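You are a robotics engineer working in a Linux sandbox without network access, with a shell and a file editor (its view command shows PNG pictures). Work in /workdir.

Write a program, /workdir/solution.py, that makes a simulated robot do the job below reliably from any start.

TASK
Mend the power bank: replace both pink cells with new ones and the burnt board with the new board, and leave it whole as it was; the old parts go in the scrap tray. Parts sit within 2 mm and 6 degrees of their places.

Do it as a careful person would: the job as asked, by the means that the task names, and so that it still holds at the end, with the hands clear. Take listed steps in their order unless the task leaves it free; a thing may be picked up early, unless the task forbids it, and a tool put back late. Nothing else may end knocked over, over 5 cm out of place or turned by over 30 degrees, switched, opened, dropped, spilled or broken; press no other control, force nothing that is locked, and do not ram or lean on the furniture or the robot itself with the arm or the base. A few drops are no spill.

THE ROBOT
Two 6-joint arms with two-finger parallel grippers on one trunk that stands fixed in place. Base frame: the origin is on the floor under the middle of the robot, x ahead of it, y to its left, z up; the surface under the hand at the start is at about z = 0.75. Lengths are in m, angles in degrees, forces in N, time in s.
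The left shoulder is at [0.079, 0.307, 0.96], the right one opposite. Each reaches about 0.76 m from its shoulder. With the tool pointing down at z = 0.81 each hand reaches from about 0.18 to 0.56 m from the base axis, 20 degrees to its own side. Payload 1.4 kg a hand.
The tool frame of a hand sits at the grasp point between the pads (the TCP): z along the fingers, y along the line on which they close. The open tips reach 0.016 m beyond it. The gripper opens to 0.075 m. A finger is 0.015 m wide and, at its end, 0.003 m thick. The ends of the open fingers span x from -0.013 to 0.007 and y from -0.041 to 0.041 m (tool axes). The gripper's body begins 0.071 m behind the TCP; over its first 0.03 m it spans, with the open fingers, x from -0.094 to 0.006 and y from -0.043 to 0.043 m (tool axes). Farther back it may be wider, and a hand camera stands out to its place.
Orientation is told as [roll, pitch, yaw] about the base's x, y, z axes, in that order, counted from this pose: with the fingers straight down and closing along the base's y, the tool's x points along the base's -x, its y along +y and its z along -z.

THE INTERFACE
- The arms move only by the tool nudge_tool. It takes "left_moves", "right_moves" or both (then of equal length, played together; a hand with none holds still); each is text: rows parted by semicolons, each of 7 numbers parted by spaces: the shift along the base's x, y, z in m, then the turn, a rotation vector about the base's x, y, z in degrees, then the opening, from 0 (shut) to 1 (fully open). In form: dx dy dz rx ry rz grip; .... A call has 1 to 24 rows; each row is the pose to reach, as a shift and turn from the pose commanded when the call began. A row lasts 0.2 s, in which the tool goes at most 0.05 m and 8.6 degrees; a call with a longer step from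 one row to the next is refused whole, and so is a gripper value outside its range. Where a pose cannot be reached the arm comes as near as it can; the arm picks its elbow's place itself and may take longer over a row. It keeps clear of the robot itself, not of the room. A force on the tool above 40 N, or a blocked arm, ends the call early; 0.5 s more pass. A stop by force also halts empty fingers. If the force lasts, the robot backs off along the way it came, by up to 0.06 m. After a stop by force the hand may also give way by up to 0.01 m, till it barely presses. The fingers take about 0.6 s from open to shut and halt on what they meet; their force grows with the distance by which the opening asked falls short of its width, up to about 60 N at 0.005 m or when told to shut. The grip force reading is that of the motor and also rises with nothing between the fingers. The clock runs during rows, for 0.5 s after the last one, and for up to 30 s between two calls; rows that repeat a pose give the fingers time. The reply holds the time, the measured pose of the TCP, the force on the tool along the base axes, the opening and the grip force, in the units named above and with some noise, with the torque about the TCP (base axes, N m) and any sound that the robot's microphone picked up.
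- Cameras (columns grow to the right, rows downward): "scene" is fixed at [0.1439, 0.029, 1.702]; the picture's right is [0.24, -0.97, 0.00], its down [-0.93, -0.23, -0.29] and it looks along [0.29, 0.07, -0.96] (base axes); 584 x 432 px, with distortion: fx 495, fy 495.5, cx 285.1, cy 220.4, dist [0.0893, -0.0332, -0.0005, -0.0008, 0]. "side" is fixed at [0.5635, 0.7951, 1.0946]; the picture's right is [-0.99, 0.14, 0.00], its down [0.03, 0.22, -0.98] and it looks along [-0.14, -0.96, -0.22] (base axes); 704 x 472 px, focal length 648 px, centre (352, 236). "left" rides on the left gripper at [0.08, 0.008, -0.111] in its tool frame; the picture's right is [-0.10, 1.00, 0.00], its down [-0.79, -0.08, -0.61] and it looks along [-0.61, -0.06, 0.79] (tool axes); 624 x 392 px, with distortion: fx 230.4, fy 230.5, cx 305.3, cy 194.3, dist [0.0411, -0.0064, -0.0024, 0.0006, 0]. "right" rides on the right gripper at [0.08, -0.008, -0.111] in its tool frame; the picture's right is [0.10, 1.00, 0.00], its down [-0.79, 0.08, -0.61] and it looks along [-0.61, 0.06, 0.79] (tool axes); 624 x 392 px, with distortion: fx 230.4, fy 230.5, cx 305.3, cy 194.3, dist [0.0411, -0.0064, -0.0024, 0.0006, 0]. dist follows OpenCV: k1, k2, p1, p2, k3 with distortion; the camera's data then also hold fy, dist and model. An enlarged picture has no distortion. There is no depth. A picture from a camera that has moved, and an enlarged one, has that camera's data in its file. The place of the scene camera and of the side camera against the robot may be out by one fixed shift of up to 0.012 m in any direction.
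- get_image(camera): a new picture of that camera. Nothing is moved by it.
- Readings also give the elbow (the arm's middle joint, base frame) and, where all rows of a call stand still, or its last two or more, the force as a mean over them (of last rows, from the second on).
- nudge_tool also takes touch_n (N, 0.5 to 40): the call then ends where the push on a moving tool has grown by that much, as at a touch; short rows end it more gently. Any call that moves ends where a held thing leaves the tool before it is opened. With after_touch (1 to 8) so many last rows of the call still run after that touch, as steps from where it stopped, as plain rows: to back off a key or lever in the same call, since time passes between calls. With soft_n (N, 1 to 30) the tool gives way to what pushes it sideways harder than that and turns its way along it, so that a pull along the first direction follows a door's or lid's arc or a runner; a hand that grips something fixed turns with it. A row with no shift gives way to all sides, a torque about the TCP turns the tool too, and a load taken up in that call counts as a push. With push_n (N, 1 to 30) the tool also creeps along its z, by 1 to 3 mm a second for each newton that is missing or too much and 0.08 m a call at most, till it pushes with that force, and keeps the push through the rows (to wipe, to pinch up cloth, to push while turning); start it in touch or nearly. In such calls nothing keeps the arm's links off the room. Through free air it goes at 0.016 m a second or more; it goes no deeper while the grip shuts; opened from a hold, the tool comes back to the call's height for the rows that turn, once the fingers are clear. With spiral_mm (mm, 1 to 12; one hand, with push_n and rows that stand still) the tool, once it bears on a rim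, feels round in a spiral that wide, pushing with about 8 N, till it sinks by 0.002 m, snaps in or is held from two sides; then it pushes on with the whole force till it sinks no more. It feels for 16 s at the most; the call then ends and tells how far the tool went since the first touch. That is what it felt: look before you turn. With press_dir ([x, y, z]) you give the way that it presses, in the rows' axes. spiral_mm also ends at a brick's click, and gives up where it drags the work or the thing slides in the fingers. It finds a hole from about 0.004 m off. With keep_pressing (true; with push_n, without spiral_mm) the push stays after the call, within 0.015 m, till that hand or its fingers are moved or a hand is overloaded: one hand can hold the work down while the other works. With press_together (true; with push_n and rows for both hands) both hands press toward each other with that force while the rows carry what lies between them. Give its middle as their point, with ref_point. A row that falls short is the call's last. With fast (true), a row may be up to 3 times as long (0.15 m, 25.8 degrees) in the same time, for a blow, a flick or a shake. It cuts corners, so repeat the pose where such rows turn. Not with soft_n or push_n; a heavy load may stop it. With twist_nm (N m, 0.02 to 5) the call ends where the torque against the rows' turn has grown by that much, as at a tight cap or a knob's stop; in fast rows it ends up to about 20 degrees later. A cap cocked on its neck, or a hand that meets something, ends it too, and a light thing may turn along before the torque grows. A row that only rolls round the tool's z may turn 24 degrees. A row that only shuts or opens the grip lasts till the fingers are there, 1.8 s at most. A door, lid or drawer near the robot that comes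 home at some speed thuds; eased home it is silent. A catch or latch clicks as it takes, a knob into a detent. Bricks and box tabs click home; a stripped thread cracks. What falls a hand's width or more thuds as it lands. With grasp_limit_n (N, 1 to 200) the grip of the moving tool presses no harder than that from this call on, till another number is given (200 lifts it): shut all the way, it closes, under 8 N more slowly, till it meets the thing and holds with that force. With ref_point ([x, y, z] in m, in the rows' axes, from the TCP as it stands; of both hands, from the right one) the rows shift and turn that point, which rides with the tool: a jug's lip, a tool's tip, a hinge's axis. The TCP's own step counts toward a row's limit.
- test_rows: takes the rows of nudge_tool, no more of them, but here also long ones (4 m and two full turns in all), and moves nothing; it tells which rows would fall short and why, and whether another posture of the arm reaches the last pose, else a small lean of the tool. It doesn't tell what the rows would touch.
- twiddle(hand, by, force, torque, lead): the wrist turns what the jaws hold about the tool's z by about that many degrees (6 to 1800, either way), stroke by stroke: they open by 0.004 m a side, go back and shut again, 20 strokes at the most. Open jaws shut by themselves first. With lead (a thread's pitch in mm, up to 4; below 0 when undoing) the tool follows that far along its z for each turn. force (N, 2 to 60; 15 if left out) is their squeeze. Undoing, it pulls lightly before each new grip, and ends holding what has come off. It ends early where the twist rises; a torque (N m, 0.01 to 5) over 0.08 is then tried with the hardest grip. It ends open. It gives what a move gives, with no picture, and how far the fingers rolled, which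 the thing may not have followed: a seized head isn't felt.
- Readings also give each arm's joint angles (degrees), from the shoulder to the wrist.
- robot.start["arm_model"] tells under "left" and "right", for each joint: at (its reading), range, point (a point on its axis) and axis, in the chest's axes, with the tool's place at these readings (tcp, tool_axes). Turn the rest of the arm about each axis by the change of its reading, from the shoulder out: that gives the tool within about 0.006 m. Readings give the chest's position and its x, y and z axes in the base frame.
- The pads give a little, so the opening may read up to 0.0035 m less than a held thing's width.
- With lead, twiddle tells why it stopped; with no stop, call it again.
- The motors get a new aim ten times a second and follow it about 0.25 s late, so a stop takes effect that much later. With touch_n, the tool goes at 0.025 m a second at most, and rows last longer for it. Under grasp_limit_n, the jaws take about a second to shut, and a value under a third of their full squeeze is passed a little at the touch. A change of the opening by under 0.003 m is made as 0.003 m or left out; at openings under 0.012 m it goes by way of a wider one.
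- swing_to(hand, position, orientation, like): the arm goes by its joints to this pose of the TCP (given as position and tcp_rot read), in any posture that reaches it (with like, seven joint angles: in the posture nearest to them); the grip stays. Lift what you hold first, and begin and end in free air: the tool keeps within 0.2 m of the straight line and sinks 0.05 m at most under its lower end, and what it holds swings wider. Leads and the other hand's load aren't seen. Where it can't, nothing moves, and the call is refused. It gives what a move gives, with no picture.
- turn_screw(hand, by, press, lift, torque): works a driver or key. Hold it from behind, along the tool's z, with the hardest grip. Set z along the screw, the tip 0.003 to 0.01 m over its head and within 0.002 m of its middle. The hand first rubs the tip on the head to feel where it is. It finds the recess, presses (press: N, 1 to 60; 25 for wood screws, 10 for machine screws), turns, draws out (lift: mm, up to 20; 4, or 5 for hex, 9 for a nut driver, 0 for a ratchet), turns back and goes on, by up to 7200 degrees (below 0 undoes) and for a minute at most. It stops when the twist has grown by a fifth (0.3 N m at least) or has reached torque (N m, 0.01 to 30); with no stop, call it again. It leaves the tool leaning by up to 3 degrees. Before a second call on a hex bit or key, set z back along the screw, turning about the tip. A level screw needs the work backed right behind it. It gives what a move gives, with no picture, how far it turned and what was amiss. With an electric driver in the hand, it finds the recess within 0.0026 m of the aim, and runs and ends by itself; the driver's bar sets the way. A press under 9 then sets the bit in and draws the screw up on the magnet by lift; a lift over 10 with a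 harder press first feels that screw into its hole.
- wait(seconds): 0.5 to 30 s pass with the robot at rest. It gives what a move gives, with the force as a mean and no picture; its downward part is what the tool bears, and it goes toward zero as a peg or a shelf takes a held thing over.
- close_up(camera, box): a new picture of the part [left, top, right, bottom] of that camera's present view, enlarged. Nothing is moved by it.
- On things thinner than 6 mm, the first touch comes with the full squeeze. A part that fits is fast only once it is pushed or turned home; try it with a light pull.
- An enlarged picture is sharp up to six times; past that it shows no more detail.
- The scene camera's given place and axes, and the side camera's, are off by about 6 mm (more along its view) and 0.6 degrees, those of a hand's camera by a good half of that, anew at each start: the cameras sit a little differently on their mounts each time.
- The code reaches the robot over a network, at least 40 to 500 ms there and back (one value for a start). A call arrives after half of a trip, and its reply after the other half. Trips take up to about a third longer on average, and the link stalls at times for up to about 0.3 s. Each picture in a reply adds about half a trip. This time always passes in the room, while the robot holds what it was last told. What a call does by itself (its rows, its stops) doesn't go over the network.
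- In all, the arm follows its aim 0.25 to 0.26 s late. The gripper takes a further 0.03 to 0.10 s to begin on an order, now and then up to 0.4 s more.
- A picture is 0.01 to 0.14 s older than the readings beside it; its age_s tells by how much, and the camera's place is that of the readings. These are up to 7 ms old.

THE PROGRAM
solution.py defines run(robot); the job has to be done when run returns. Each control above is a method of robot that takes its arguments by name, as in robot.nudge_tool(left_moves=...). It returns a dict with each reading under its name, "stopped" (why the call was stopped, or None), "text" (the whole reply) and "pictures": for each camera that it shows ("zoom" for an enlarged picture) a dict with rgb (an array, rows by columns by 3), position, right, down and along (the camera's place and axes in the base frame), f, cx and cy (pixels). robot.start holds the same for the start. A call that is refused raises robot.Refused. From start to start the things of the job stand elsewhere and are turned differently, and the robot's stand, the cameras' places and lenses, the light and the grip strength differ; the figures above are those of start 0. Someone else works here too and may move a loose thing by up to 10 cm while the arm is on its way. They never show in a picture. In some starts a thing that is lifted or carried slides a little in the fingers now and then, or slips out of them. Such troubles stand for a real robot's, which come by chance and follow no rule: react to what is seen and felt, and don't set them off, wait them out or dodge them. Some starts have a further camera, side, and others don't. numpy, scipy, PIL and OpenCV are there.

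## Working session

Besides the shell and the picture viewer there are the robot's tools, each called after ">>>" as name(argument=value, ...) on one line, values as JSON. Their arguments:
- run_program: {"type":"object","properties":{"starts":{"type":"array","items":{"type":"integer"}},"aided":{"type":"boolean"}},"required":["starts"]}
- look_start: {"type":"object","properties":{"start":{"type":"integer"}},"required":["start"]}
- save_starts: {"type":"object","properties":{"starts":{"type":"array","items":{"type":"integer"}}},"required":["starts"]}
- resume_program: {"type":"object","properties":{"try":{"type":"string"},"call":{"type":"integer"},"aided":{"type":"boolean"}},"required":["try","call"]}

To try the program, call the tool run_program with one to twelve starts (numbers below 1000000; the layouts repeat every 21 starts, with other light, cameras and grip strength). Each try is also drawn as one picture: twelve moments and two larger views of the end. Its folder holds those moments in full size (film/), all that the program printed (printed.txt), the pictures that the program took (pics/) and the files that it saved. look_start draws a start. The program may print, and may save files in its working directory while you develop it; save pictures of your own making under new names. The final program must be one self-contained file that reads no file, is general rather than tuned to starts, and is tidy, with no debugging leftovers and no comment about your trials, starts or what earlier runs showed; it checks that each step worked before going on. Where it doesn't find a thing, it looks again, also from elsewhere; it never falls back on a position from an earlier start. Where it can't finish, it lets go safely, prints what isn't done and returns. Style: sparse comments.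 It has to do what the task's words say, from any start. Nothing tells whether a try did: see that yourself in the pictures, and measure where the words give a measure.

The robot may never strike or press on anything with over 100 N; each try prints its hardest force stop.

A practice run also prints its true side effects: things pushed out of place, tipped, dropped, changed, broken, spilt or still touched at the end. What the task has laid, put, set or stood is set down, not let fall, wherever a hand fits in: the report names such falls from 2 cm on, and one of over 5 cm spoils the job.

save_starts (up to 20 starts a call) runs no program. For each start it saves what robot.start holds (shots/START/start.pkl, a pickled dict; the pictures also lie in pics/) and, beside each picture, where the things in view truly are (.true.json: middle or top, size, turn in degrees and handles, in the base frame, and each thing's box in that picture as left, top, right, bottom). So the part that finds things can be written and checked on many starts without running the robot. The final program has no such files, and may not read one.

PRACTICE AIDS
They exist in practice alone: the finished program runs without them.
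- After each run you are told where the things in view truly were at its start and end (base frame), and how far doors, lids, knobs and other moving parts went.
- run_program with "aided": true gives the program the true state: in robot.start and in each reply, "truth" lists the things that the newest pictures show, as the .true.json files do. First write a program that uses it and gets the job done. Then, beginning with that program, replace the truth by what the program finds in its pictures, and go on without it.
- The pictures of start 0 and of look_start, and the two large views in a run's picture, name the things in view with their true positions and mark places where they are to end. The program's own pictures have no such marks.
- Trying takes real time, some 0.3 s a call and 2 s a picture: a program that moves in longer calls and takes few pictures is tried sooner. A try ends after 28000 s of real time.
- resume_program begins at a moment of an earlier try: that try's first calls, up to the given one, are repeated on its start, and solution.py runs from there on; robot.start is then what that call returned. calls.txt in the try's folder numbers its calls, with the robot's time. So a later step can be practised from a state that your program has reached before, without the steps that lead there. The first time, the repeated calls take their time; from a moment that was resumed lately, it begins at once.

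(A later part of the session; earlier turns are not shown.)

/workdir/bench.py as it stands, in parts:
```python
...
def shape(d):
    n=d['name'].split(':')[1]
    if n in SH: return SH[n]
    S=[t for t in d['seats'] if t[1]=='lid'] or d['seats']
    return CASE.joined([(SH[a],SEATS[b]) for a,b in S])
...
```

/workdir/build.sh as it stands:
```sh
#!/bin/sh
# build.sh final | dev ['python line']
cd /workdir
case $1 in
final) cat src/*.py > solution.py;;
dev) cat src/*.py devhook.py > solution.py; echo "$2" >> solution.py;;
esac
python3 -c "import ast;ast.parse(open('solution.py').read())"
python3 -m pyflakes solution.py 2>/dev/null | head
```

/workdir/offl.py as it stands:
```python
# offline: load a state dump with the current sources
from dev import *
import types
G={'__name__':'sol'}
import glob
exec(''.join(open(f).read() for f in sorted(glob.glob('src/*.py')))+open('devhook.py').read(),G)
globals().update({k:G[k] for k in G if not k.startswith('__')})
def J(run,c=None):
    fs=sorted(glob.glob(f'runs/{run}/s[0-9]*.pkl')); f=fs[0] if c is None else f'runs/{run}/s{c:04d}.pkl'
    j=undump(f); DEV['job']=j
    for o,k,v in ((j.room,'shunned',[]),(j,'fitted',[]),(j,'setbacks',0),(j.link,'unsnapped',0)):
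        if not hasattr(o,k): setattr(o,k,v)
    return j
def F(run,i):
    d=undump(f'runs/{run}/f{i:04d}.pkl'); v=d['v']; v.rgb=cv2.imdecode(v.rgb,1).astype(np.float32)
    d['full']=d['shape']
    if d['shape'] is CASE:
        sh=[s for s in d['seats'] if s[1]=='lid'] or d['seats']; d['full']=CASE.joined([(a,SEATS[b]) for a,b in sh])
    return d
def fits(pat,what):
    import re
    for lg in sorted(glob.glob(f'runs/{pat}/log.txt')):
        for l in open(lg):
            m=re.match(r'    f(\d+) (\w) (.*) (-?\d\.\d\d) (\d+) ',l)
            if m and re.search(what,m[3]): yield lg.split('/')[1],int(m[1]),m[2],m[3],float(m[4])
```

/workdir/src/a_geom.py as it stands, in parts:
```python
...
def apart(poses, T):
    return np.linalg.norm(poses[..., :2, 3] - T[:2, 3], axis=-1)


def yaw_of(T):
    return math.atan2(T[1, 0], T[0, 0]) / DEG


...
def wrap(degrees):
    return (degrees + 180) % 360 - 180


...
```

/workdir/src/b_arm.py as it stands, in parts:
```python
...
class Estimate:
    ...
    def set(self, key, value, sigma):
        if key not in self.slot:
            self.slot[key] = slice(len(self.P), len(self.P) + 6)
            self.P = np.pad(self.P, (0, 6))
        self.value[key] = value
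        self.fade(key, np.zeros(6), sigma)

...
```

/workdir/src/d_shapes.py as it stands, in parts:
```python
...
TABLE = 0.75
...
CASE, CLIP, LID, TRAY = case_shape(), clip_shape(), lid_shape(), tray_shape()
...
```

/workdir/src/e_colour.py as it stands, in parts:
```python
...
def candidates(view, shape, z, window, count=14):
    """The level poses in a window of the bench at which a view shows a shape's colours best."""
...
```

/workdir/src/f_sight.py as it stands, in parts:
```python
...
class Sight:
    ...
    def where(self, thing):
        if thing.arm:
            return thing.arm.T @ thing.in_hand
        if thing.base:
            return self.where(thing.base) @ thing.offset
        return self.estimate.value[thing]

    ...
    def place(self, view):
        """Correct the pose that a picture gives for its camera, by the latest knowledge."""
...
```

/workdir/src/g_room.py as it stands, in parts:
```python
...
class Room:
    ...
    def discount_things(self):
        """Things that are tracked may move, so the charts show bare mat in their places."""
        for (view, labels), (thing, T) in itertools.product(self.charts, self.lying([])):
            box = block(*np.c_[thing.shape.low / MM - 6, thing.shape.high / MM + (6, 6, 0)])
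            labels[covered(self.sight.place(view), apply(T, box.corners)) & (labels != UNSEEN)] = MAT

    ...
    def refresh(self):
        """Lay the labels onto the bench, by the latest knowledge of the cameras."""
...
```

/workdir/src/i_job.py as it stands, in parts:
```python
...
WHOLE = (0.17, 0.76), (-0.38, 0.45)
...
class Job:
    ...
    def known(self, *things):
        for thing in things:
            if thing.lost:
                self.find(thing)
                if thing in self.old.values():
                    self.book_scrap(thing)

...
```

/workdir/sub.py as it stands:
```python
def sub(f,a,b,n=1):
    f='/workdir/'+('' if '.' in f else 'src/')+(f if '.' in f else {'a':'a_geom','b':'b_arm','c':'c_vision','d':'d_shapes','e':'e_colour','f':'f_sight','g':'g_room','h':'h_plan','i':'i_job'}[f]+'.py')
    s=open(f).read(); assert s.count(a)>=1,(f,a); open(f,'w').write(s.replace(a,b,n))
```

View /workdir/v/a.png

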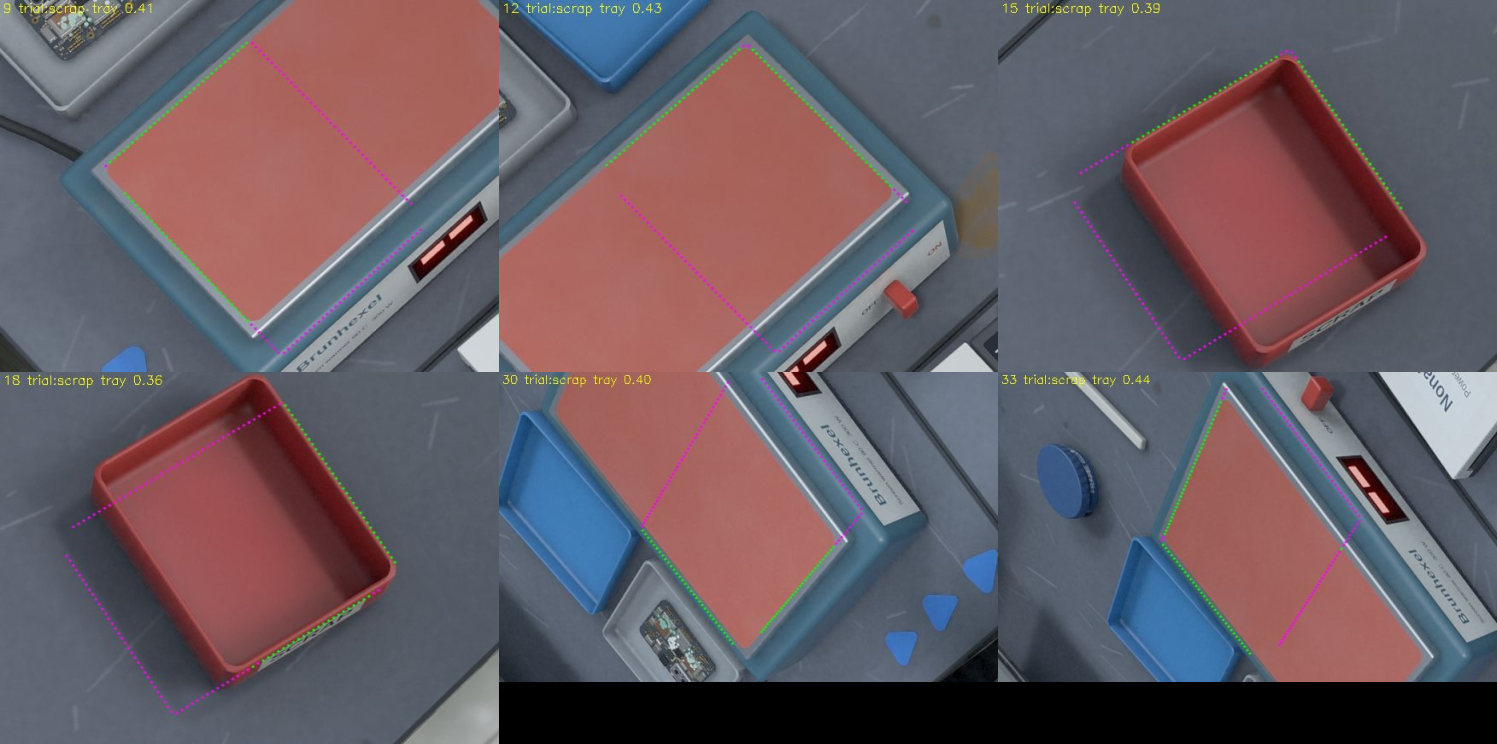

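```bash
cd /workdir && cat > t36.py <<'EOF'
import glob,re,collections
H=collections.defaultdict(list)
for lg in sorted(glob.glob('runs/0[456]*_start*/log.txt')):
    for l in open(lg):
        m=re.match(r'    f(\d+) (\w) trial:scrap tray (\d\.\d\d) (\d+)',l)
        if m: H['s' if m[2]=='s' else 'h'].append((float(m[3]),lg.split('/')[1],int(m[1])))
for k,v in H.items():
    print(k,sorted(collections.Counter(int(x[0]*20)*5 for x in v).items()))
    seen=set()
    for x in sorted(v):
        if 0.45<=x[0]<0.68 and (x[1],x[0]) not in seen: seen.add((x[1],x[0])); print('  ',x)
EOF
python3 t36.py; ls shots | wc -l; ls shots | head -50 | tr '\n' ' '; ls shots/$(ls shots | head -1) shots/$(ls shots | head -1)/pics; grep -l "shots" t*.py | tr '\n' ' '
```

```text
s [(15, 2), (30, 3), (35, 20), (40, 27), (45, 3), (55, 2), (60, 3), (70, 14), (75, 16), (80, 55), (85, 162)]
   (0.46, '050_start122', 12)
   (0.55, '054_start128', 12)
   (0.62, '060_start148', 10)
h [(10, 3), (35, 6), (40, 14), (45, 14), (55, 11), (75, 6), (80, 7), (85, 6)]
   (0.45, '054_start128', 62)
   (0.46, '054_start128', 58)
   (0.47, '060_start142', 86)
   (0.48, '060_start142', 105)
   (0.49, '060_start142', 89)
   (0.55, '060_start142', 81)
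   (0.57, '060_start142', 78)
   (0.58, '054_start128', 64)
53
0 1 10 11 12 13 134 14 15 151 152 153 154 155 156 157 158 159 16 160 161 162 17 18 19 2 21 22 23 24 25 26 27 28 29 3 30 31 32 33 34 35 36 37 38 39 4 40 5 6 shots/0:
pics
start.pkl

shots/0/pics:
000_left.json
000_left.png
000_left.true.json
000_right.json
000_right.png
000_right.true.json
000_scene.json
000_scene.png
000_scene.true.json
000_side.json
000_side.png
000_side.true.json
t27.py t28.py t29.py t4.py t6.py 
```

```bash
cd /workdir && cat > t37.py <<'EOF'
from offl import *
import glob,sys
# tray candidates against the tray's true pose, in each run's scene chart
for lg in sorted(glob.glob('runs/06[2568]_start*/log.txt')):
    run=lg.split('/')[1]
    try: j=J(run)
    except Exception as e: continue
    if not hasattr(j.arms[0],'discount'):
        for a in j.arms: a.discount=np.zeros((6,6)); j.sight.estimate.set((a.hand,'foot'),np.zeros(6),np.ones(6)*1e-3)
    v=j.sight.place(j.room.charts[0][0]); v.smooth={}
    T=j.sight.where(j.tray)
    c=candidates(v,TRAY,TABLE,WHOLE)
    print(run,' '.join('%d/%d'%(apart(S,T)*1e3,abs(wrap(2*(yaw_of(S)-yaw_of(T))))/2) if apart(S,T)<0.06 else '-' for S in c))
EOF
timeout 550 python3 t37.py
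```

```text
062_start151 2/3 2/3 - - - - - - - - - - - -
062_start152 2/3 2/3 - - 16/86 16/86 14/86 14/86
062_start153 2/4 2/4 16/85 16/85 15/85 15/85
062_start154 3/0 3/0 14/89 14/89 15/89 16/89 14/89 14/89 14/89 14/89 16/89 15/89 15/89 12/89
062_start155 2/2 2/2 14/82 15/82 15/82 15/82 15/82 15/82 14/82 15/82 12/82 12/82 12/82 12/82
062_start156 3/0 3/0 - - - - - - 13/89 14/89 14/89 13/89 14/89 14/89
062_start157 17/88 17/88 2/1 2/1 13/88 13/88 - - - - - - - -
062_start158 1/2 1/2 - - - - - - - - - - - -
062_start159 0/0 0/0 15/89 15/89 14/89 14/89
062_start160 0/0 0/0 - - - - 15/89 15/89 13/89 13/89 - -
062_start161 3/0 3/0 - - - - - - - - - - 14/89 13/89
062_start162 3/0 3/0 - - - - - - - - - - - -
065_start151 1/3 1/3 - - - - - - - - - - - -
065_start153 2/4 2/4 16/85 16/85 15/85 15/85
065_start155 0/2 0/2 14/82 14/82 14/82 14/82 14/82 14/82 15/87 15/87 - - - -
065_start158 1/2 1/2 - - - - - - - - - - - -
065_start159 0/0 0/0 15/89 15/89 14/89 14/89
065_start161 1/0 1/0 - - - - - - - - 13/89 13/89 14/89 13/89
066_start163 0/0 0/0 15/89 16/89 14/89 14/89 15/89 16/89 15/89 14/89 14/89 14/89 15/89 16/89
066_start164 0/3 0/3 - - - - 14/86 14/86 13/86 13/86 - - - -
066_start165 1/0 1/0 15/89 16/89 14/89 13/89 15/89 16/89 15/89 14/89 14/89 13/89 15/89 16/89
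066_start166 3/0 3/0 11/0 11/0 - - - - - - - - - -
066_start168 0/4 0/4 - - 15/85 15/85 14/85 14/85
066_start169 1/1 1/1 12/88 14/88 12/88 13/88 15/88 13/88 12/88 15/88 13/88 13/88 14/88 12/88
066_start170 1/0 1/0 - - - - - - - - - - - -
066_start171 2/0 2/0 - - - - - - - - - - 17/89 16/89
066_start173 1/4 1/4 - - - - 16/85 16/85 13/85 13/85
066_start174 1/3 1/3 13/86 13/86 14/86 14/86
066_start178 1/1 1/1 16/88 16/88 14/88 14/88 - - - - - - - -
066_start181 1/0 1/0 14/89 14/89 16/89 16/89
068_start182 0/0 0/0 15/89 17/89 15/89 14/89 17/89 15/89 15/89 14/89 15/89 15/89 12/89 13/89
068_start183 1/0 1/0 13/89 12/89 13/89 14/89 13/89 12/89 12/89 12/89 14/89 13/89 13/89 11/89
068_start184 1/0 1/0 13/89 14/89 15/89 14/89 14/89 13/89 13/89 14/89 13/89 15/89 13/89 13/89
068_start185 - - - - 2/2 2/2 17/87 17/87 14/87 14/87 - - - -
068_start186 3/0 3/0 11/0 11/0 16/89 17/89 17/89 16/89 15/89 16/89 17/89 17/89 16/89 15/89
068_start187 3/0 3/0 - - - - - - - - - - - -
068_start189 1/3 1/3 - - 14/86 14/86 13/86 13/86
068_start190 1/1 1/1 14/88 13/88 14/88 15/88 14/88 13/88 13/88 13/88 15/88 14/88 15/88 13/88
068_start191 1/0 1/0 13/89 12/89 13/89 14/89 13/89 12/89 12/89 12/89 14/89 13/89 13/89 11/89
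068_start192 1/0 1/0 - - 13/89 12/89 13/89 12/89 12/89 11/89 13/89 13/89 12/89 11/89
068_start193 1/3 1/3 - - - - - - - - - - - -
068_start194 0/4 0/4 - - - - 19/85 19/85 15/85 15/85
```

```bash
cd /workdir && python3 - <<'EOF'
from sub import sub
sub('e', '''    yaws = np.arange(0, 360, 10)
''', '''    yaws = np.arange(0, 360 if any(sum(x) or sum(y) for _, x, y in shape.paint) else 180, 10)
''')
sub('f', '''        for _ in range(4):
            if not starts:''', '''        for _ in range(6 if thing.kind == "tray" else 4):
            if not starts:''')
sub('i', '''        self.room.discount_things()
        self.room.refresh()
        self.known(self.case, self.tray)
''', '''        self.room.refresh()
        self.known(self.case, self.tray)
        self.room.discount_things()
''')
EOF
sed -i "s/runs\/06\[2568\]_start/runs\/06[28]_start/" t37.py; timeout 500 python3 t37.py | head -30; grep -n "refresh" src/*.py
```

```text
062_start151 2/3 - - - - - - - - 15/86 15/86 - - -
062_start152 2/3 - 16/86 14/86
062_start153 2/4 16/85 15/85
062_start154 3/0 14/89 14/89 14/89 15/89 16/89 14/89 13/89 15/89 12/89 13/89
062_start155 2/2 15/82 14/82 15/82 15/82 12/82 12/82 12/82 - - - - - -
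062_start156 3/0 - - - 13/89 14/89 14/89 13/89 13/89 14/89 - - - -
062_start157 17/88 2/1 13/88 - - - - - - - -
062_start158 1/2 - - - - - - - - - - 14/87 14/87 -
062_start159 0/0 15/89 14/89
062_start160 0/0 - - 15/89 13/89 -
062_start161 3/0 - - - - - 13/89 14/89 13/89 13/89 13/89 14/89 14/89 13/89
062_start162 3/0 - - - - - - 14/89 13/89 12/89 14/89 13/89 15/89 15/89
068_start182 0/0 17/89 15/89 15/89 15/89 14/89 13/89 15/89 12/89 12/89 12/89 - - -
068_start183 1/0 12/89 13/89 12/89 13/89 14/89 12/89 12/89 13/89 11/89 11/89
068_start184 1/0 14/89 13/89 13/89 15/89 14/89 13/89 15/89 15/89 16/89 13/89 14/89 14/89 -
068_start185 - - 2/2 17/87 14/87 - - -
068_start186 3/0 11/0 17/89 16/89 16/89 17/89 15/89 15/89 23/89 23/89 23/89 23/89 24/89
068_start187 3/0 - - - - - - - - 14/89 14/89 13/89 13/89 16/89
068_start189 1/3 - 14/86 13/86
068_start190 1/1 13/88 14/88 13/88 14/88 15/88 13/88 13/88 15/88 13/88 13/88
068_start191 1/0 12/89 13/89 12/89 13/89 14/89 11/89 12/89 13/89 11/89 11/89
068_start192 1/0 - 13/89 12/89 13/89 12/89 11/89 11/89 13/89 14/89 12/89 12/89 14/89 13/89
068_start193 1/3 - - - - - - - - - - - - -
068_start194 0/4 - - 19/85 15/85
src/g_room.py:113:    def refresh(self):
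src/h_plan.py:191:        self.room.refresh()
src/h_plan.py:244:        self.room.refresh()
src/i_job.py:75:        self.room.refresh()
```

```bash
cd /workdir && mkdir -p snap/069 && cp src/*.py snap/069/ && rm -f runs/062*/s*.pkl runs/065*/s*.pkl && ./build.sh dev 'DEV["keep"]=1; DEV["sabotage"]=0.2; DEV["midair"]=0.5'
```

```text
(no output)
```

>>> run_program(starts=[185,195,196,197,198,199,200,201,202,203], aided=true)

```text
start 185: the program ran to its end; ended at 758 s after 466 calls; force stops 0; side effects: warmer was pushed out of place; picture: runs/069_start185/film.png
truly, at the start (base frame, m): power bank case middle [0.55, 0.118, 0.763], turned -47.0 degrees; new board middle [0.489, 0.03, 0.766], turned -45.0 degrees; new green cell middle [0.342, 0.031, 0.759], turned -42.0 degrees; new green cell middle [0.675, 0.042, 0.759], turned -68.0 degrees; white power bank lid middle [0.541, 0.128, 0.768], turned -47.0 degrees; burnt board middle [0.516, 0.155, 0.763], turned -47.0 degrees; scrap tray top [0.638, -0.13, 0.754], turned -57.0 degrees; clear beaker middle [0.382, 0.389, 0.853], turned -45.0 degrees; antistatic brush middle [0.26, 0.401, 0.804], turned -41.0 degrees; blue opening pick middle [0.462, 0.3, 0.75], turned -36.0 degrees; blue opening pick middle [0.49, 0.329, 0.75], turned -55.0 degrees; grey tool pot middle [0.467, 0.453, 0.84], turned -45.0 degrees; white spares tray middle [0.453, 0.05, 0.756], turned -45.0 degrees; blue opening pick middle [0.518, 0.357, 0.75], turned -50.0 degrees; water-damaged green board middle [0.289, 0.495, 0.802], turned -41.0 degrees; bath start key middle [0.428, 0.533, 0.85], slid to -0.0 (shut 0.0, open 0.002)
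truly, at the end (base frame, m): power bank case middle [0.383, 0.127, 0.763], turned 38.0 degrees; new board middle [0.489, 0.03, 0.766], turned -45.0 degrees; new green cell middle [0.342, 0.031, 0.759], turned -42.0 degrees; new green cell middle [0.675, 0.042, 0.759], turned -68.0 degrees; yellow cell clip middle [0.48, 0.199, 0.757], turned 60.0 degrees; white power bank lid middle [0.518, -0.078, 0.759], turned -45.0 degrees; pink cell middle [0.499, 0.274, 0.759], turned -30.0 degrees; pink cell middle [0.393, 0.114, 0.763], turned 38.0 degrees; burnt board middle [0.343, 0.095, 0.763], turned 38.0 degrees; scrap tray top [0.638, -0.13, 0.754], turned -57.0 degrees; clear beaker middle [0.406, 0.413, 0.853], turned -33.0 degrees; antistatic brush middle [0.26, 0.401, 0.804], turned -41.0 degrees; water-damaged green board middle [0.289, 0.495, 0.802], turned -41.0 degrees; kitchen scale tare button middle [0.176, 0.523, 0.819], slid to -0.0 (shut 0.0, open 0.002); bath start key middle [0.428, 0.533, 0.85], slid to -0.0 (shut 0.0, open 0.002); grey tool pot middle [0.47, 0.456, 0.84], turned -46.0 degrees
truly, parts that move: bath start key slides from 0 (shut) to 2 (open) mm: -0 at the start, -0 to -0 on the way, -0 at the end; bath lid turns from 0 (shut) to 105 (open) degrees: -0 at the start, -0 to -0 on the way, -0 at the end; kitchen scale tare button slides from 0 (shut) to 2 (open) mm: -0 at the start, -0 to -0 on the way, -0 at the end; warmer switch slides from 0 (shut) to 16 (open) mm: -0 at the start, -0 to -0 on the way, 0 at the end
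Setback: the lid slipped (sabotage)
Setback: the right arm was stopped: out of reach
Setback: the right arm was stopped: out of reach
Setback: the scrap tray is not to be seen
Setback: the fingers do not get down beside the pink cell
Setback: the fingers do not get down beside the pink cell
Setback: the fingers do not get down beside the pink cell
Setback: the fingers do not get down beside the pink cell
Setback: the fingers do not get down beside the pink cell
Setback: the fingers do not get down beside the pink cell
Setback: the pink cell is not to be seen
Giving up: the pink cell is not to be seen
Not done: the pink cell is not known to be in the scrap tray; the pink cell is not known to be in the scrap tray; the burnt board is not known to be in the scrap tray; the new cell is not in its place; the new cell is not in its place; the new board is not in its place; the cell clip is not in its place; the lid is not in its place; the power bank is not back where it lay.
troubles 11 calls 466 pics 118 real 621 cpu 99

start 195: the program ran to its end; ended at 1180 s after 790 calls; force stops 0; side effects: none; picture: runs/069_start195/film.png
truly, at the start (base frame, m): power bank case middle [0.523, -0.149, 0.763], turned -100.0 degrees; new board middle [0.62, 0.11, 0.766], turned -144.0 degrees; new green cell middle [0.469, 0.116, 0.759], turned -133.0 degrees; new green cell middle [0.618, -0.069, 0.759], turned -55.0 degrees; white power bank lid middle [0.525, -0.135, 0.768], turned -100.0 degrees; burnt board middle [0.532, -0.098, 0.763], turned -100.0 degrees; scrap tray top [0.426, -0.041, 0.754], turned 126.0 degrees; blue bottle cap middle [0.436, -0.325, 1.061], turned -95.0 degrees; large water bottle middle [0.436, -0.325, 0.907], turned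 -95.0 degrees; red scrap tray middle [0.426, -0.041, 0.765], turned 126.0 degrees; clear swing hood middle [0.544, -0.505, 0.943], turned to -0.0 degrees (shut 0.0, open 72.0); blue swing-hood box middle [0.552, -0.512, 0.912], turned -135.0 degrees; tall black gift box lid middle [0.634, -0.472, 0.946], turned -135.0 degrees; tall black gift box middle [0.634, -0.472, 0.92], turned -135.0 degrees; steel wristwatch middle [0.42, -0.615, 0.899], turned -107.0 degrees; watch bracelet end middle [0.451, -0.624, 0.897], turned to -0.0 degrees (shut 0.0, open 100.0)
truly, at the end (base frame, m): power bank case middle [0.53, -0.139, 0.763], turned -100.0 degrees; new board middle [0.539, -0.088, 0.763], turned -101.0 degrees; new green cell middle [0.546, -0.141, 0.763], turned -100.0 degrees; new green cell middle [0.514, -0.136, 0.763], turned -100.0 degrees; white power bank lid middle [0.533, -0.125, 0.768], turned -100.0 degrees; pink cell middle [0.407, -0.02, 0.763], turned 33.0 degrees; pink cell middle [0.425, -0.063, 0.763], turned 33.0 degrees; burnt board middle [0.461, -0.019, 0.758], turned 17.0 degrees; scrap tray top [0.422, -0.033, 0.754], turned 123.0 degrees; blue bottle cap middle [0.436, -0.325, 1.061], turned -95.0 degrees; large water bottle middle [0.436, -0.325, 0.907], turned -95.0 degrees; clear swing hood middle [0.544, -0.505, 0.943], turned to -0.0 degrees (shut 0.0, open 72.0); steel wristwatch middle [0.42, -0.615, 0.899], turned -107.0 degrees; blue swing-hood box middle [0.552, -0.512, 0.912], turned -135.0 degrees; watch bracelet end middle [0.451, -0.624, 0.897], turned to -0.0 degrees (shut 0.0, open 100.0); white lotion bottle middle [0.553, -0.609, 0.968], turned -108.0 degrees
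truly, parts that move: clear swing hood turns from 0 (shut) to 72 (open) degrees: -0 at the start, -0 to -0 on the way, -0 at the end; watch bracelet end turns from 0 (shut) to 100 (open) degrees: -0 at the start, -0 to -0 on the way, -0 at the end; warmer switch slides from 0 (shut) to 16 (open) mm: -0 at the start, -0 to -0 on the way, -0 at the end
Setback: the lid slipped (sabotage)
Setback: the new board slipped (sabotage)
Setback: the lid is not to be seen
The power bank is mended.
troubles 3 calls 790 pics 205 real 1025 cpu 155

start 196: the program ran to its end; ended at 940 s after 629 calls; force stops 0; side effects: none; picture: runs/069_start196/film.png
truly, at the start (base frame, m): power bank case middle [0.364, -0.06, 0.763], turned -72.0 degrees; new board middle [0.394, 0.13, 0.766], turned -86.0 degrees; new green cell middle [0.585, -0.128, 0.759], turned -151.0 degrees; new green cell middle [0.268, 0.153, 0.759], turned 97.0 degrees; white power bank lid middle [0.359, -0.047, 0.768], turned -72.0 degrees; burnt board middle [0.348, -0.012, 0.763], turned -72.0 degrees; scrap tray top [0.355, -0.215, 0.754], turned -90.0 degrees; red scrap tray middle [0.355, -0.215, 0.765], turned -90.0 degrees; white spares tray middle [0.379, 0.169, 0.756], turned -86.0 degrees; large water bottle middle [0.588, -0.371, 0.907], turned -50.0 degrees; blue bottle cap middle [0.588, -0.371, 1.061], turned -50.0 degrees; warmer switch middle [0.537, 0.064, 0.783], slid to -0.0 (shut 0.0, open 0.016); screen warmer middle [0.62, 0.13, 0.785], turned -90.0 degrees; blue opening pick middle [0.539, 0.285, 0.75], turned -81.0 degrees; blue opening pick middle [0.579, 0.286, 0.75], turned -100.0 degrees; white glue spreader middle [0.7, -0.111, 0.753], turned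 -82.0 degrees
truly, at the end (base frame, m): power bank case middle [0.361, -0.055, 0.763], turned -72.0 degrees; new board middle [0.346, -0.006, 0.763], turned -73.0 degrees; new green cell middle [0.377, -0.05, 0.763], turned -72.0 degrees; new green cell middle [0.346, -0.059, 0.763], turned -73.0 degrees; yellow cell clip middle [0.361, -0.055, 0.767], turned -73.0 degrees; white power bank lid middle [0.357, -0.041, 0.768], turned -73.0 degrees; pink cell middle [0.328, -0.221, 0.763], turned -90.0 degrees; pink cell middle [0.394, -0.222, 0.763], turned -90.0 degrees; burnt board middle [0.368, -0.228, 0.758], turned -14.0 degrees; scrap tray top [0.356, -0.217, 0.754], turned -90.0 degrees; blue bottle cap middle [0.588, -0.371, 1.061], turned -50.0 degrees; red scrap tray middle [0.356, -0.217, 0.765], turned -90.0 degrees; clear beaker middle [0.545, 0.405, 0.853], turned -90.0 degrees; antistatic brush middle [0.468, 0.499, 0.804], turned -86.0 degrees; large water bottle middle [0.588, -0.371, 0.907], turned -50.0 degrees; white spares tray middle [0.379, 0.169, 0.756], turned -86.0 degrees
truly, parts that move: warmer switch slides from 0 (shut) to 16 (open) mm: -0 at the start, -0 to -0 on the way, -0 at the end
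The power bank is mended.
troubles 0 calls 629 pics 188 real 801 cpu 110

start 197: the program ran to its end; ended at 1266 s after 829 calls; force stops 0; side effects: none; picture: runs/069_start197/film.png
truly, at the start (base frame, m): power bank case middle [0.383, -0.085, 0.763], turned -144.0 degrees; new board middle [0.375, 0.048, 0.766], turned -90.0 degrees; new green cell middle [0.482, 0.102, 0.759], turned -25.0 degrees; new green cell middle [0.402, 0.265, 0.759], turned 160.0 degrees; white power bank lid middle [0.395, -0.076, 0.768], turned -144.0 degrees; burnt board middle [0.425, -0.055, 0.763], turned -144.0 degrees; scrap tray top [0.535, -0.17, 0.754], turned -172.0 degrees; antistatic brush middle [0.518, 0.499, 0.804], turned -86.0 degrees; red scrap tray middle [0.535, -0.17, 0.765], turned -172.0 degrees; clear beaker middle [0.595, 0.405, 0.853], turned -90.0 degrees; large water bottle middle [0.638, -0.371, 0.907], turned -50.0 degrees; blue bottle cap middle [0.638, -0.371, 1.061], turned -50.0 degrees; water-damaged green board middle [0.605, 0.545, 0.802], turned -86.0 degrees; white spares tray middle [0.363, 0.088, 0.756], turned -90.0 degrees; blue opening pick middle [0.589, 0.285, 0.75], turned -81.0 degrees; blue opening pick middle [0.629, 0.286, 0.75], turned -100.0 degrees
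truly, at the end (base frame, m): power bank case middle [0.398, -0.084, 0.763], turned -147.0 degrees; new board middle [0.441, -0.056, 0.763], turned -147.0 degrees; new green cell middle [0.389, -0.07, 0.763], turned -147.0 degrees; new green cell middle [0.407, -0.097, 0.763], turned -146.0 degrees; yellow cell clip middle [0.398, -0.084, 0.767], turned -147.0 degrees; white power bank lid middle [0.41, -0.076, 0.768], turned -147.0 degrees; pink cell middle [0.55, -0.174, 0.763], turned 8.0 degrees; pink cell middle [0.537, -0.141, 0.763], turned 8.0 degrees; burnt board middle [0.543, -0.206, 0.758], turned 98.0 degrees; scrap tray top [0.536, -0.17, 0.754], turned -172.0 degrees; blue bottle cap middle [0.638, -0.371, 1.061], turned -50.0 degrees; antistatic brush middle [0.518, 0.499, 0.804], turned -86.0 degrees; large water bottle middle [0.638, -0.371, 0.907], turned -50.0 degrees; clear beaker middle [0.595, 0.405, 0.853], turned -90.0 degrees
truly, parts that move: warmer switch slides from 0 (shut) to 16 (open) mm: -0 at the start, -0 to -0 on the way, -0 at the end
Setback: the new cell slipped (sabotage)
Setback: the new cell slipped (sabotage)
Setback: the cell clip slipped (sabotage)
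The power bank is mended.
troubles 3 calls 829 pics 215 real 1008 cpu 148

start 198: the program ran to its end; ended at 876 s after 621 calls; force stops 0; side effects: none; picture: runs/069_start198/film.png
truly, at the start (base frame, m): power bank case middle [0.412, -0.057, 0.763], turned -92.0 degrees; new board middle [0.439, 0.094, 0.766], turned -70.0 degrees; new green cell middle [0.559, -0.13, 0.759], turned 34.0 degrees; new green cell middle [0.282, 0.107, 0.759], turned -116.0 degrees; white power bank lid middle [0.412, -0.043, 0.768], turned -92.0 degrees; burnt board middle [0.413, -0.006, 0.763], turned -92.0 degrees; scrap tray top [0.405, -0.215, 0.754], turned -90.0 degrees; red scrap tray middle [0.405, -0.215, 0.765], turned -90.0 degrees; white spares tray middle [0.414, 0.128, 0.756], turned -70.0 degrees; large water bottle middle [0.638, -0.371, 0.907], turned -50.0 degrees; blue bottle cap middle [0.638, -0.371, 1.061], turned -50.0 degrees; warmer switch middle [0.587, 0.064, 0.783], slid to -0.0 (shut 0.0, open 0.016)
truly, at the end (base frame, m): power bank case middle [0.416, -0.052, 0.763], turned -91.0 degrees; new board middle [0.416, -0.001, 0.763], turned -91.0 degrees; new green cell middle [0.399, -0.052, 0.763], turned -91.0 degrees; new green cell middle [0.432, -0.053, 0.763], turned -91.0 degrees; white power bank lid middle [0.416, -0.038, 0.768], turned -91.0 degrees; pink cell middle [0.405, -0.232, 0.763], turned -90.0 degrees; pink cell middle [0.372, -0.225, 0.763], turned -90.0 degrees; burnt board middle [0.437, -0.219, 0.758], turned 0.0 degrees; scrap tray top [0.407, -0.218, 0.754], turned -90.0 degrees; blue bottle cap middle [0.638, -0.371, 1.061], turned -50.0 degrees; red scrap tray middle [0.407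, -0.218, 0.765], turned -90.0 degrees; antistatic brush middle [0.518, 0.499, 0.804], turned -86.0 degrees; clear beaker middle [0.595, 0.405, 0.853], turned -90.0 degrees; large water bottle middle [0.638, -0.371, 0.907], turned -50.0 degrees
truly, parts that move: warmer switch slides from 0 (shut) to 16 (open) mm: -0 at the start, -0 to -0 on the way, -0 at the end
The power bank is mended.
troubles 0 calls 621 pics 163 real 748 cpu 108

start 199: the program ran to its end; ended at 1119 s after 738 calls; force stops 0; side effects: none; picture: runs/069_start199/film.png
truly, at the start (base frame, m): power bank case middle [0.461, -0.065, 0.763], turned -79.0 degrees; new board middle [0.495, 0.056, 0.766], turned -83.0 degrees; new green cell middle [0.597, 0.2, 0.759], turned 167.0 degrees; new green cell middle [0.606, 0.088, 0.759], turned -60.0 degrees; white power bank lid middle [0.458, -0.052, 0.768], turned -79.0 degrees; scrap tray top [0.635, -0.092, 0.754], turned -38.0 degrees; white spares tray middle [0.478, 0.095, 0.756], turned -83.0 degrees; warmer switch middle [0.687, 0.064, 0.783], slid to -0.0 (shut 0.0, open 0.016)
truly, at the end (base frame, m): power bank case middle [0.462, -0.068, 0.763], turned -78.0 degrees; new board middle [0.451, -0.018, 0.763], turned -79.0 degrees; new green cell middle [0.446, -0.071, 0.763], turned -78.0 degrees; new green cell middle [0.478, -0.065, 0.763], turned -78.0 degrees; white power bank lid middle [0.459, -0.054, 0.768], turned -78.0 degrees; pink cell middle [0.662, -0.091, 0.763], turned -128.0 degrees; pink cell middle [0.636, -0.071, 0.763], turned -128.0 degrees; burnt board middle [0.618, -0.117, 0.758], turned 52.0 degrees; scrap tray top [0.636, -0.091, 0.754], turned -38.0 degrees
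truly, parts that move: warmer switch slides from 0 (shut) to 16 (open) mm: -0 at the start, -0 to -0 on the way, -0 at the end
The power bank is mended.
troubles 0 calls 738 pics 198 real 875 cpu 114

start 200: the program ran to its end; ended at 892 s after 628 calls; force stops 0; side effects: none; picture: runs/069_start200/film.png
truly, at the start (base frame, m): power bank case middle [0.329, -0.01, 0.763], turned -128.0 degrees; new board middle [0.38, 0.169, 0.766], turned -79.0 degrees; new green cell middle [0.416, 0.331, 0.759], turned 14.0 degrees; new green cell middle [0.498, 0.155, 0.759], turned 67.0 degrees; white power bank lid middle [0.338, 0.001, 0.768], turned -128.0 degrees; burnt board middle [0.361, 0.03, 0.763], turned -128.0 degrees; scrap tray top [0.507, -0.031, 0.754], turned -107.0 degrees; white spares tray middle [0.36, 0.206, 0.756], turned -79.0 degrees; red scrap tray middle [0.507, -0.031, 0.765], turned -107.0 degrees; large water bottle middle [0.588, -0.271, 0.907], turned -50.0 degrees; blue bottle cap middle [0.588, -0.271, 1.061], turned -50.0 degrees; warmer switch middle [0.537, 0.164, 0.783], slid to -0.0 (shut 0.0, open 0.016); screen warmer middle [0.62, 0.23, 0.785], turned -90.0 degrees; blue opening pick middle [0.539, 0.385, 0.75], turned -81.0 degrees
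truly, at the end (base frame, m): power bank case middle [0.328, -0.006, 0.763], turned -130.0 degrees; new board middle [0.36, 0.033, 0.763], turned -130.0 degrees; new green cell middle [0.34, -0.016, 0.763], turned -130.0 degrees; new green cell middle [0.315, 0.004, 0.763], turned -130.0 degrees; yellow cell clip middle [0.328, -0.006, 0.767], turned -130.0 degrees; white power bank lid middle [0.337, 0.005, 0.768], turned -129.0 degrees; pink cell middle [0.53, -0.024, 0.763], turned -17.0 degrees; pink cell middle [0.526, -0.066, 0.763], turned -17.0 degrees; burnt board middle [0.482, -0.022, 0.758], turned 162.0 degrees; scrap tray top [0.509, -0.032, 0.754], turned -107.0 degrees; blue bottle cap middle [0.588, -0.271, 1.061], turned -50.0 degrees; large water bottle middle [0.588, -0.271, 0.907], turned -50.0 degrees; white spares tray middle [0.36, 0.206, 0.756], turned -79.0 degrees; clear beaker middle [0.545, 0.505, 0.853], turned -90.0 degrees
truly, parts that move: warmer switch slides from 0 (shut) to 16 (open) mm: -0 at the start, -0 to -0 on the way, -0 at the end
Setback: the cell clip slipped (sabotage)
Setback: the burnt board slipped (sabotage)
Setback: the burnt board is not to be seen
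The power bank is mended.
troubles 3 calls 628 pics 173 real 772 cpu 113

start 201: the program ran to its end; ended at 1150 s after 707 calls; force stops 0; side effects: none; picture: runs/069_start201/film.png
truly, at the start (base frame, m): power bank case middle [0.364, -0.078, 0.763], turned -129.0 degrees; new board middle [0.407, 0.101, 0.766], turned -85.0 degrees; new green cell middle [0.494, 0.02, 0.759], turned -173.0 degrees; new green cell middle [0.484, 0.197, 0.759], turned -49.0 degrees; white power bank lid middle [0.372, -0.067, 0.768], turned -129.0 degrees; burnt board middle [0.396, -0.038, 0.763], turned -129.0 degrees; scrap tray top [0.526, -0.109, 0.754], turned 128.0 degrees; white spares tray middle [0.391, 0.14, 0.756], turned -85.0 degrees; red scrap tray middle [0.526, -0.109, 0.765], turned 128.0 degrees; large water bottle middle [0.638, -0.371, 0.907], turned -50.0 degrees; blue bottle cap middle [0.638, -0.371, 1.061], turned -50.0 degrees; warmer switch middle [0.587, 0.064, 0.783], slid to -0.0 (shut 0.0, open 0.016); screen warmer middle [0.67, 0.13, 0.785], turned -90.0 degrees; blue opening pick middle [0.589, 0.285, 0.75], turned -81.0 degrees
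truly, at the end (base frame, m): power bank case middle [0.358, -0.074, 0.763], turned -129.0 degrees; new board middle [0.39, -0.034, 0.763], turned -129.0 degrees; new green cell middle [0.37, -0.084, 0.763], turned -129.0 degrees; new green cell middle [0.345, -0.064, 0.763], turned -129.0 degrees; yellow cell clip middle [0.358, -0.074, 0.767], turned -130.0 degrees; white power bank lid middle [0.366, -0.063, 0.768], turned -129.0 degrees; pink cell middle [0.509, -0.13, 0.763], turned -51.0 degrees; pink cell middle [0.535, -0.112, 0.763], turned -52.0 degrees; burnt board middle [0.559, -0.085, 0.758], turned 39.0 degrees; scrap tray top [0.527, -0.11, 0.754], turned 129.0 degrees; blue bottle cap middle [0.638, -0.371, 1.061], turned -50.0 degrees; antistatic brush middle [0.518, 0.499, 0.804], turned -86.0 degrees; white spares tray middle [0.391, 0.14, 0.756], turned -85.0 degrees; clear beaker middle [0.595, 0.405, 0.853], turned -90.0 degrees; large water bottle middle [0.638, -0.371, 0.907], turned -50.0 degrees
truly, parts that move: warmer switch slides from 0 (shut) to 16 (open) mm: -0 at the start, -0 to -0 on the way, -0 at the end
Setback: the new cell slipped (sabotage)
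Setback: the burnt board slipped (sabotage)
The power bank is mended.
troubles 2 calls 707 pics 217 real 916 cpu 133

start 202: the program ran to its end; ended at 1107 s after 707 calls; force stops 0; side effects: none; picture: runs/069_start202/film.png
truly, at the start (base frame, m): power bank case middle [0.503, -0.114, 0.763], turned -154.0 degrees; new board middle [0.487, 0.141, 0.766], turned -142.0 degrees; new green cell middle [0.556, 0.063, 0.759], turned 62.0 degrees; new green cell middle [0.582, 0.296, 0.759], turned -47.0 degrees; white power bank lid middle [0.516, -0.108, 0.768], turned -154.0 degrees; scrap tray top [0.354, -0.037, 0.754], turned 50.0 degrees; large water bottle middle [0.366, -0.325, 0.907], turned -95.0 degrees; blue bottle cap middle [0.366, -0.325, 1.061], turned -95.0 degrees; red scrap tray middle [0.354, -0.037, 0.765], turned 50.0 degrees; clear swing hood middle [0.473, -0.505, 0.943], turned to -0.0 degrees (shut 0.0, open 72.0); blue swing-hood box middle [0.482, -0.512, 0.912], turned -135.0 degrees; tall black gift box lid middle [0.563, -0.472, 0.946], turned -135.0 degrees; tall black gift box middle [0.563, -0.472, 0.92], turned -135.0 degrees; white glue spreader middle [0.629, -0.22, 0.753], turned -127.0 degrees; pink lip care carton middle [0.532, -0.551, 0.932], turned -115.0 degrees; glue tin lid middle [0.686, -0.262, 0.767], turned -135.0 degrees
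truly, at the end (base frame, m): power bank case middle [0.5, -0.113, 0.763], turned -153.0 degrees; new board middle [0.545, -0.089, 0.763], turned -153.0 degrees; new green cell middle [0.507, -0.127, 0.763], turned -152.0 degrees; new green cell middle [0.492, -0.098, 0.763], turned -153.0 degrees; yellow cell clip middle [0.5, -0.113, 0.767], turned -153.0 degrees; white power bank lid middle [0.512, -0.106, 0.768], turned -153.0 degrees; pink cell middle [0.343, -0.044, 0.763], turned -130.0 degrees; pink cell middle [0.371, -0.059, 0.763], turned -130.0 degrees; burnt board middle [0.332, -0.02, 0.758], turned -39.0 degrees; scrap tray top [0.354, -0.037, 0.754], turned 50.0 degrees; blue bottle cap middle [0.366, -0.325, 1.061], turned -95.0 degrees; large water bottle middle [0.366, -0.325, 0.907], turned -95.0 degrees; clear swing hood middle [0.473, -0.505, 0.943], turned to -0.0 degrees (shut 0.0, open 72.0); white lotion bottle cap middle [0.482, -0.609, 1.048], turned -108.0 degrees; blue swing-hood box middle [0.482, -0.512, 0.912], turned -135.0 degrees; steel wristwatch middle [0.35, -0.615, 0.899], turned -107.0 degrees
truly, parts that move: clear swing hood turns from 0 (shut) to 72 (open) degrees: -0 at the start, -0 to -0 on the way, -0 at the end; watch bracelet end turns from 0 (shut) to 100 (open) degrees: -0 at the start, -0 to -0 on the way, -0 at the end; warmer switch slides from 0 (shut) to 16 (open) mm: -0 at the start, -0 to -0 on the way, -0 at the end
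Setback: the cell clip slipped (sabotage)
The power bank is mended.
troubles 1 calls 707 pics 186 real 906 cpu 122

start 203: the program ran to its end; ended at 1275 s after 723 calls; force stops 0; side effects: none; picture: runs/069_start203/film.png
truly, at the start (base frame, m): power bank case middle [0.486, -0.126, 0.763], turned -108.0 degrees; new board middle [0.356, 0.023, 0.766], turned -88.0 degrees; new green cell middle [0.253, -0.158, 0.759], turned -65.0 degrees; new green cell middle [0.32, -0.055, 0.759], turned 174.0 degrees; white power bank lid middle [0.49, -0.112, 0.768], turned -108.0 degrees; burnt board middle [0.501, -0.077, 0.763], turned -108.0 degrees; scrap tray top [0.305, -0.265, 0.754], turned -90.0 degrees; red scrap tray middle [0.305, -0.265, 0.765], turned -90.0 degrees; white spares tray middle [0.343, 0.062, 0.756], turned -88.0 degrees; large water bottle middle [0.538, -0.421, 0.907], turned -50.0 degrees; blue bottle cap middle [0.538, -0.421, 1.061], turned -50.0 degrees; warmer switch middle [0.487, 0.014, 0.783], slid to -0.0 (shut 0.0, open 0.016); screen warmer middle [0.57, 0.08, 0.785], turned -90.0 degrees; blue opening pick middle [0.489, 0.235, 0.75], turned -81.0 degrees; blue opening pick middle [0.529, 0.236, 0.75], turned -100.0 degrees; white glue spreader middle [0.65, -0.161, 0.753], turned -82.0 degrees
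truly, at the end (base frame, m): power bank case middle [0.475, -0.135, 0.763], turned -108.0 degrees; new board middle [0.491, -0.086, 0.763], turned -108.0 degrees; new green cell middle [0.491, -0.14, 0.763], turned -108.0 degrees; new green cell middle [0.46, -0.13, 0.763], turned -107.0 degrees; yellow cell clip middle [0.475, -0.135, 0.767], turned -107.0 degrees; white power bank lid middle [0.479, -0.121, 0.768], turned -108.0 degrees; pink cell middle [0.277, -0.273, 0.763], turned -90.0 degrees; pink cell middle [0.318, -0.274, 0.763], turned -90.0 degrees; burnt board middle [0.344, -0.274, 0.758], turned -180.0 degrees; scrap tray top [0.306, -0.267, 0.754], turned -90.0 degrees; blue bottle cap middle [0.538, -0.421, 1.061], turned -50.0 degrees; clear beaker middle [0.495, 0.355, 0.853], turned -90.0 degrees; antistatic brush middle [0.418, 0.449, 0.804], turned -86.0 degrees; large water bottle middle [0.538, -0.421, 0.907], turned -50.0 degrees; red scrap tray middle [0.306, -0.267, 0.765], turned -90.0 degrees; water-damaged green board middle [0.505, 0.495, 0.802], turned -86.0 degrees
truly, parts that move: warmer switch slides from 0 (shut) to 16 (open) mm: -0 at the start, -0 to -0 on the way, -0 at the end; clear swing hood turns from 0 (shut) to 72 (open) degrees: -0 at the start, -0 to -0 on the way, -0 at the end; kitchen scale tare button slides from 0 (shut) to 2 (open) mm: -0 at the start, -0 to -0 on the way, -0 at the end; bath start key slides from 0 (shut) to 2 (open) mm: -0 at the start, -0 to -0 on the way, -0 at the end
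Setback: the new cell slipped (sabotage)
The power bank is mended.
troubles 1 calls 723 pics 220 real 957 cpu 125
```

```bash
cd /workdir && grep -n "scrap tray" runs/069_start185/log.txt | cut -c1-130 | head -40; grep -v "^    f[0-9]\|^    wait\|  way" runs/069_start185/log.txt | grep -n -A75 "^PULL_OUT c.* pink" | cut -c1-150 | head -100
```

```text
9:    f9 s trial:scrap tray 0.41 65 [-5.1 -6.4 0.7 0.2 -0.4 -4.8]
10:    f10 s trial:scrap tray 0.71 112 [ -8.9 -12.2 17. 1.9 -1.8 -4.7]
11:    f11 s trial:scrap tray 0.41 65 [-5.1 -6.4 0.7 0.2 -0.4 -4.8]
21:    f21 l m:scrap tray 0.72 113 [ 7.7 10.6 -17.8 -0.3 2.4 0.7]
22:    f22 l m:scrap tray 0.72 113 [ 7.6 10.5 -17.6 -0.4 2.4 0.6]
195:SET_DOWN c337 pink cell [618. 309.] 45 scrap tray
200:    f80 l m:scrap tray 0.06 10 [-19.5 5.6 -2.8 -0. 0.4 1.3]
201:    f81 l m:scrap tray 0.10 20 [-20.5 13.5 -3.8 0. 0.7 9.2]
202:  !! c341 the scrap tray is not to be seen
204:FIND c342 scrap tray
205:    f82 l trial:scrap tray 0.12 17 [10.9 -6.5 2.1 1.4 0.6 3.6]
206:    f83 l trial:scrap tray 0.09 13 [-10.5 -4.5 -2. -0.3 -1.6 1.7]
207:    f84 l trial:scrap tray 0.12 17 [10.9 -6.5 2.1 1.4 0.6 3.6]
208:    f85 l trial:scrap tray 0.21 33 [ 0. 6.1 -0.6 0.4 0.9 1.7]
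209:    f86 l trial:scrap tray 0.03 5 [ 4.1 -1.2 1. 1.2 0.5 -8.9]
210:    f87 l trial:scrap tray 0.21 33 [ 0. 6.1 -0.6 0.4 0.9 1.7]
211:    f88 l trial:scrap tray 0.15 24 [-0.6 1.5 -0.3 -0.6 2.2 19.9]
212:    f89 l trial:scrap tray 0.15 24 [-0.6 1.5 -0.3 -0.6 2.2 19.9]
213:    f90 s trial:scrap tray 0.19 24 [-9. -4.3 -2.9 -0.2 0.3 -2.4]
214:    f91 s trial:scrap tray 0.77 81 [ 8.3 5.9 1.9 0.2 -0.1 1.6]
215:    f92 s trial:scrap tray 0.19 23 [-9.2 -4.3 -2.9 -0.1 0.3 -2.4]
310:AT scrap tray  [737. 257. 750.] 22
61:PULL_OUT c266 pink cell [right cost 20.4 A tilt -35 roll 0/0 mat [400. 220.] 45]
62-HOLD_CASE c266 left [54.  5.] 120 
63-  down [-1. -0. -0.6 -0.3 0.3 0. ] q [ 8. 56. 74. 62. 55. -15.] F [ 0.1 -0.9 -1.8]
64-  press 18  -> [ 1.6 2.3 -3.1 0.6 -0.7 -0.1] over 59
65-  down [ 0.6 0.4 0.5 -0. -0. -0. ] q [ 58. 46. 90. 7. 100. 17.] F [ 0.9 1.4 -2.2]
66-  grip 0 -> 16.8
67-  >> c297 nudge_tool  heard: pop
68-SET_DOWN c304 pink cell [400. 220.] 45 
69-  down [ 3.2 2. 2. 0.2 -0.8 0.1] q [59. 64. 56. 20. 97. 13.] F [ 0.5 1.1 -1.6]
70-  press 4 z 11.2 -> z 9.7 over 34
71-  grip 27 -> 26.9
72-PICK_UP c317 pink cell [left cost 2.2 A tilt -30 roll 0/0 last [617. 308.] 45]
73-  down [-0.2 1.2 -0.3 0.1 -0. -0. ] q [ 21. 27. 124. 18. 116. 64.] F [ 0.2 0. -0.5]
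74-  grip 0 -> 17.0
75-SET_DOWN c337 pink cell [618. 309.] 45 scrap tray
76-  MOVED warmer switch [14. 39. 0.] c337-338
77-  MOVED screen warmer [50. 27. 0.] c337-338
78-  !! c341 the scrap tray is not to be seen
79-RECOVER c341
80-FIND c342 scrap tray
81-SET_DOWN c348 pink cell [480. 240.] -30 
82-  down [ 0.5 1. 4.1 0.1 -0.4 -0.1] q [ 4. 33. 116. 6. 77. -21.] F [ 2.9 -1.1 -6.6]
83-  press 4 z 13.2 -> z 13.4 over 20
84-  grip 27 -> 26.9
85-PICK_UP c362 pink cell [left cost 55.8 A tilt -45 roll 0/0 last [713. 296.] 22]
86-  down [-0.6 0.8 15.2 -0. 0.3 0.4] q [ 1. 28. 130. -16. 70. -20.] F [ 7.7 -3.6 -10. ]
87-  grip 22 -> 21.8
88-    fine [-1.3 3.4 13. ] F -14.1
89-  !! c375 the fingers do not get down beside the pink cell
90-RECOVER c375
91-PICK_UP c378 pink cell [left cost 60.5 A tilt -45 roll 0/-15 last [727. 283.] 22]
92-  MOVED clear beaker [16. 17. 0.] c378-379
93-    surprise pink cell [2.7 2.7 0. 0. 0. 1.8]
94-  down [ 0.8 5.1 15.5 0.9 0.1 0.9] q [ -2. 31. 122. -5. 59. -36.] F [ 4. -3.5 -5.9]
95-  grip 22 -> 21.8
96-    fine [ 2.9 4.8 12.4] F -6.9
97-  !! c391 the fingers do not get down beside the pink cell
98-RECOVER c391
99-FIND c394 pink cell
100-PICK_UP c396 pink cell [left cost 61.0 A tilt -45 roll -10/15 last [713. 295.] 22]
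101-  down [ 0. 0.7 15.3 0.1 0.1 0.2] q [ 1. 28. 131. -20. 73. -2.] F [ 7.9 -3.7 -9.7]
102-  grip 22 -> 21.8
103-    fine [-1.2 2.4 13.2] F -13.3
104-  !! c409 the fingers do not get down beside the pink cell
105-RECOVER c409
106-PICK_UP c412 pink cell [left cost 62.8 A tilt -45 roll 10/0 last [714. 295.] 22]
107-  down [-0.5 0.1 15.6 0.5 0.3 0.2] q [ 6. 27. 134. -23. 80. -23.] F [ 5.3 -1.4 -6.7]
108-  grip 22 -> 21.8
109-    fine [-1.3 4.9 12.6] F -17.5
110-  !! c424 the fingers do not get down beside the pink cell
111-RECOVER c424
112-FIND c427 pink cell
113-PICK_UP c429 pink cell [left cost 63.2 A tilt -45 roll -20/0 last [714. 295.] 22]
114-  down [ 1.7 2.8 18.5 0. 0.5 1.5] q [ -7. 34. 119. -3. 53. -14.] F [ 6.2 -5.1 -6.9]
115-  grip 22 -> 21.8
116-    fine [ 2.4 4.4 17.2] F -7.7
117-  !! c442 the fingers do not get down beside the pink cell
118-RECOVER c442
119-PICK_UP c445 pink cell [left cost 65.1 A tilt -45 roll 10/-15 last [714. 295.] 22]
120-  down [-1.1 2.2 14.8 0.6 0.5 0.8] q [ 1. 28. 130. -17. 67. -38.] F [ 6.3 -3.3 -8.1]
121-  grip 22 -> 21.8
122-    fine [ 4. 5. 13.6] F -9.7
123-  !! c458 the fingers do not get down beside the pink cell
124-RECOVER c458
125-PICK_UP c461 pink cell [left cost 66.8 A tilt -45 roll -10/-15 last [714. 295.] 22]
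126-  MOVED clear beaker [5. 5. 0.] c461-462
127-  MOVED grey tool pot [3. 3. 0.] c461-462
128-  !! c465 the pink cell is not to be seen
129-RECOVER c465
130-AT lid  [520. -81. 750.] -45 err [ 1.9 -3.1] 0
131-AT cell clip  [481. 201. 750.] 59 err [0.8 2. ] -1
132-AT pink cell right cell [392. 115. 763.] 39 err [-1.2 1. ] 1
133-AT burnt board board [342. 96. 759.] 39 err [-0.8 0.9] 1
134-AT power bank  [382. 127. 750.] 39 err [-1.4 0.3] 1
135-AT scrap tray  [737. 257. 750.] 22
136-AT new cell  [352. 33. 759.] -43 err [9.8 2.4] -1
```

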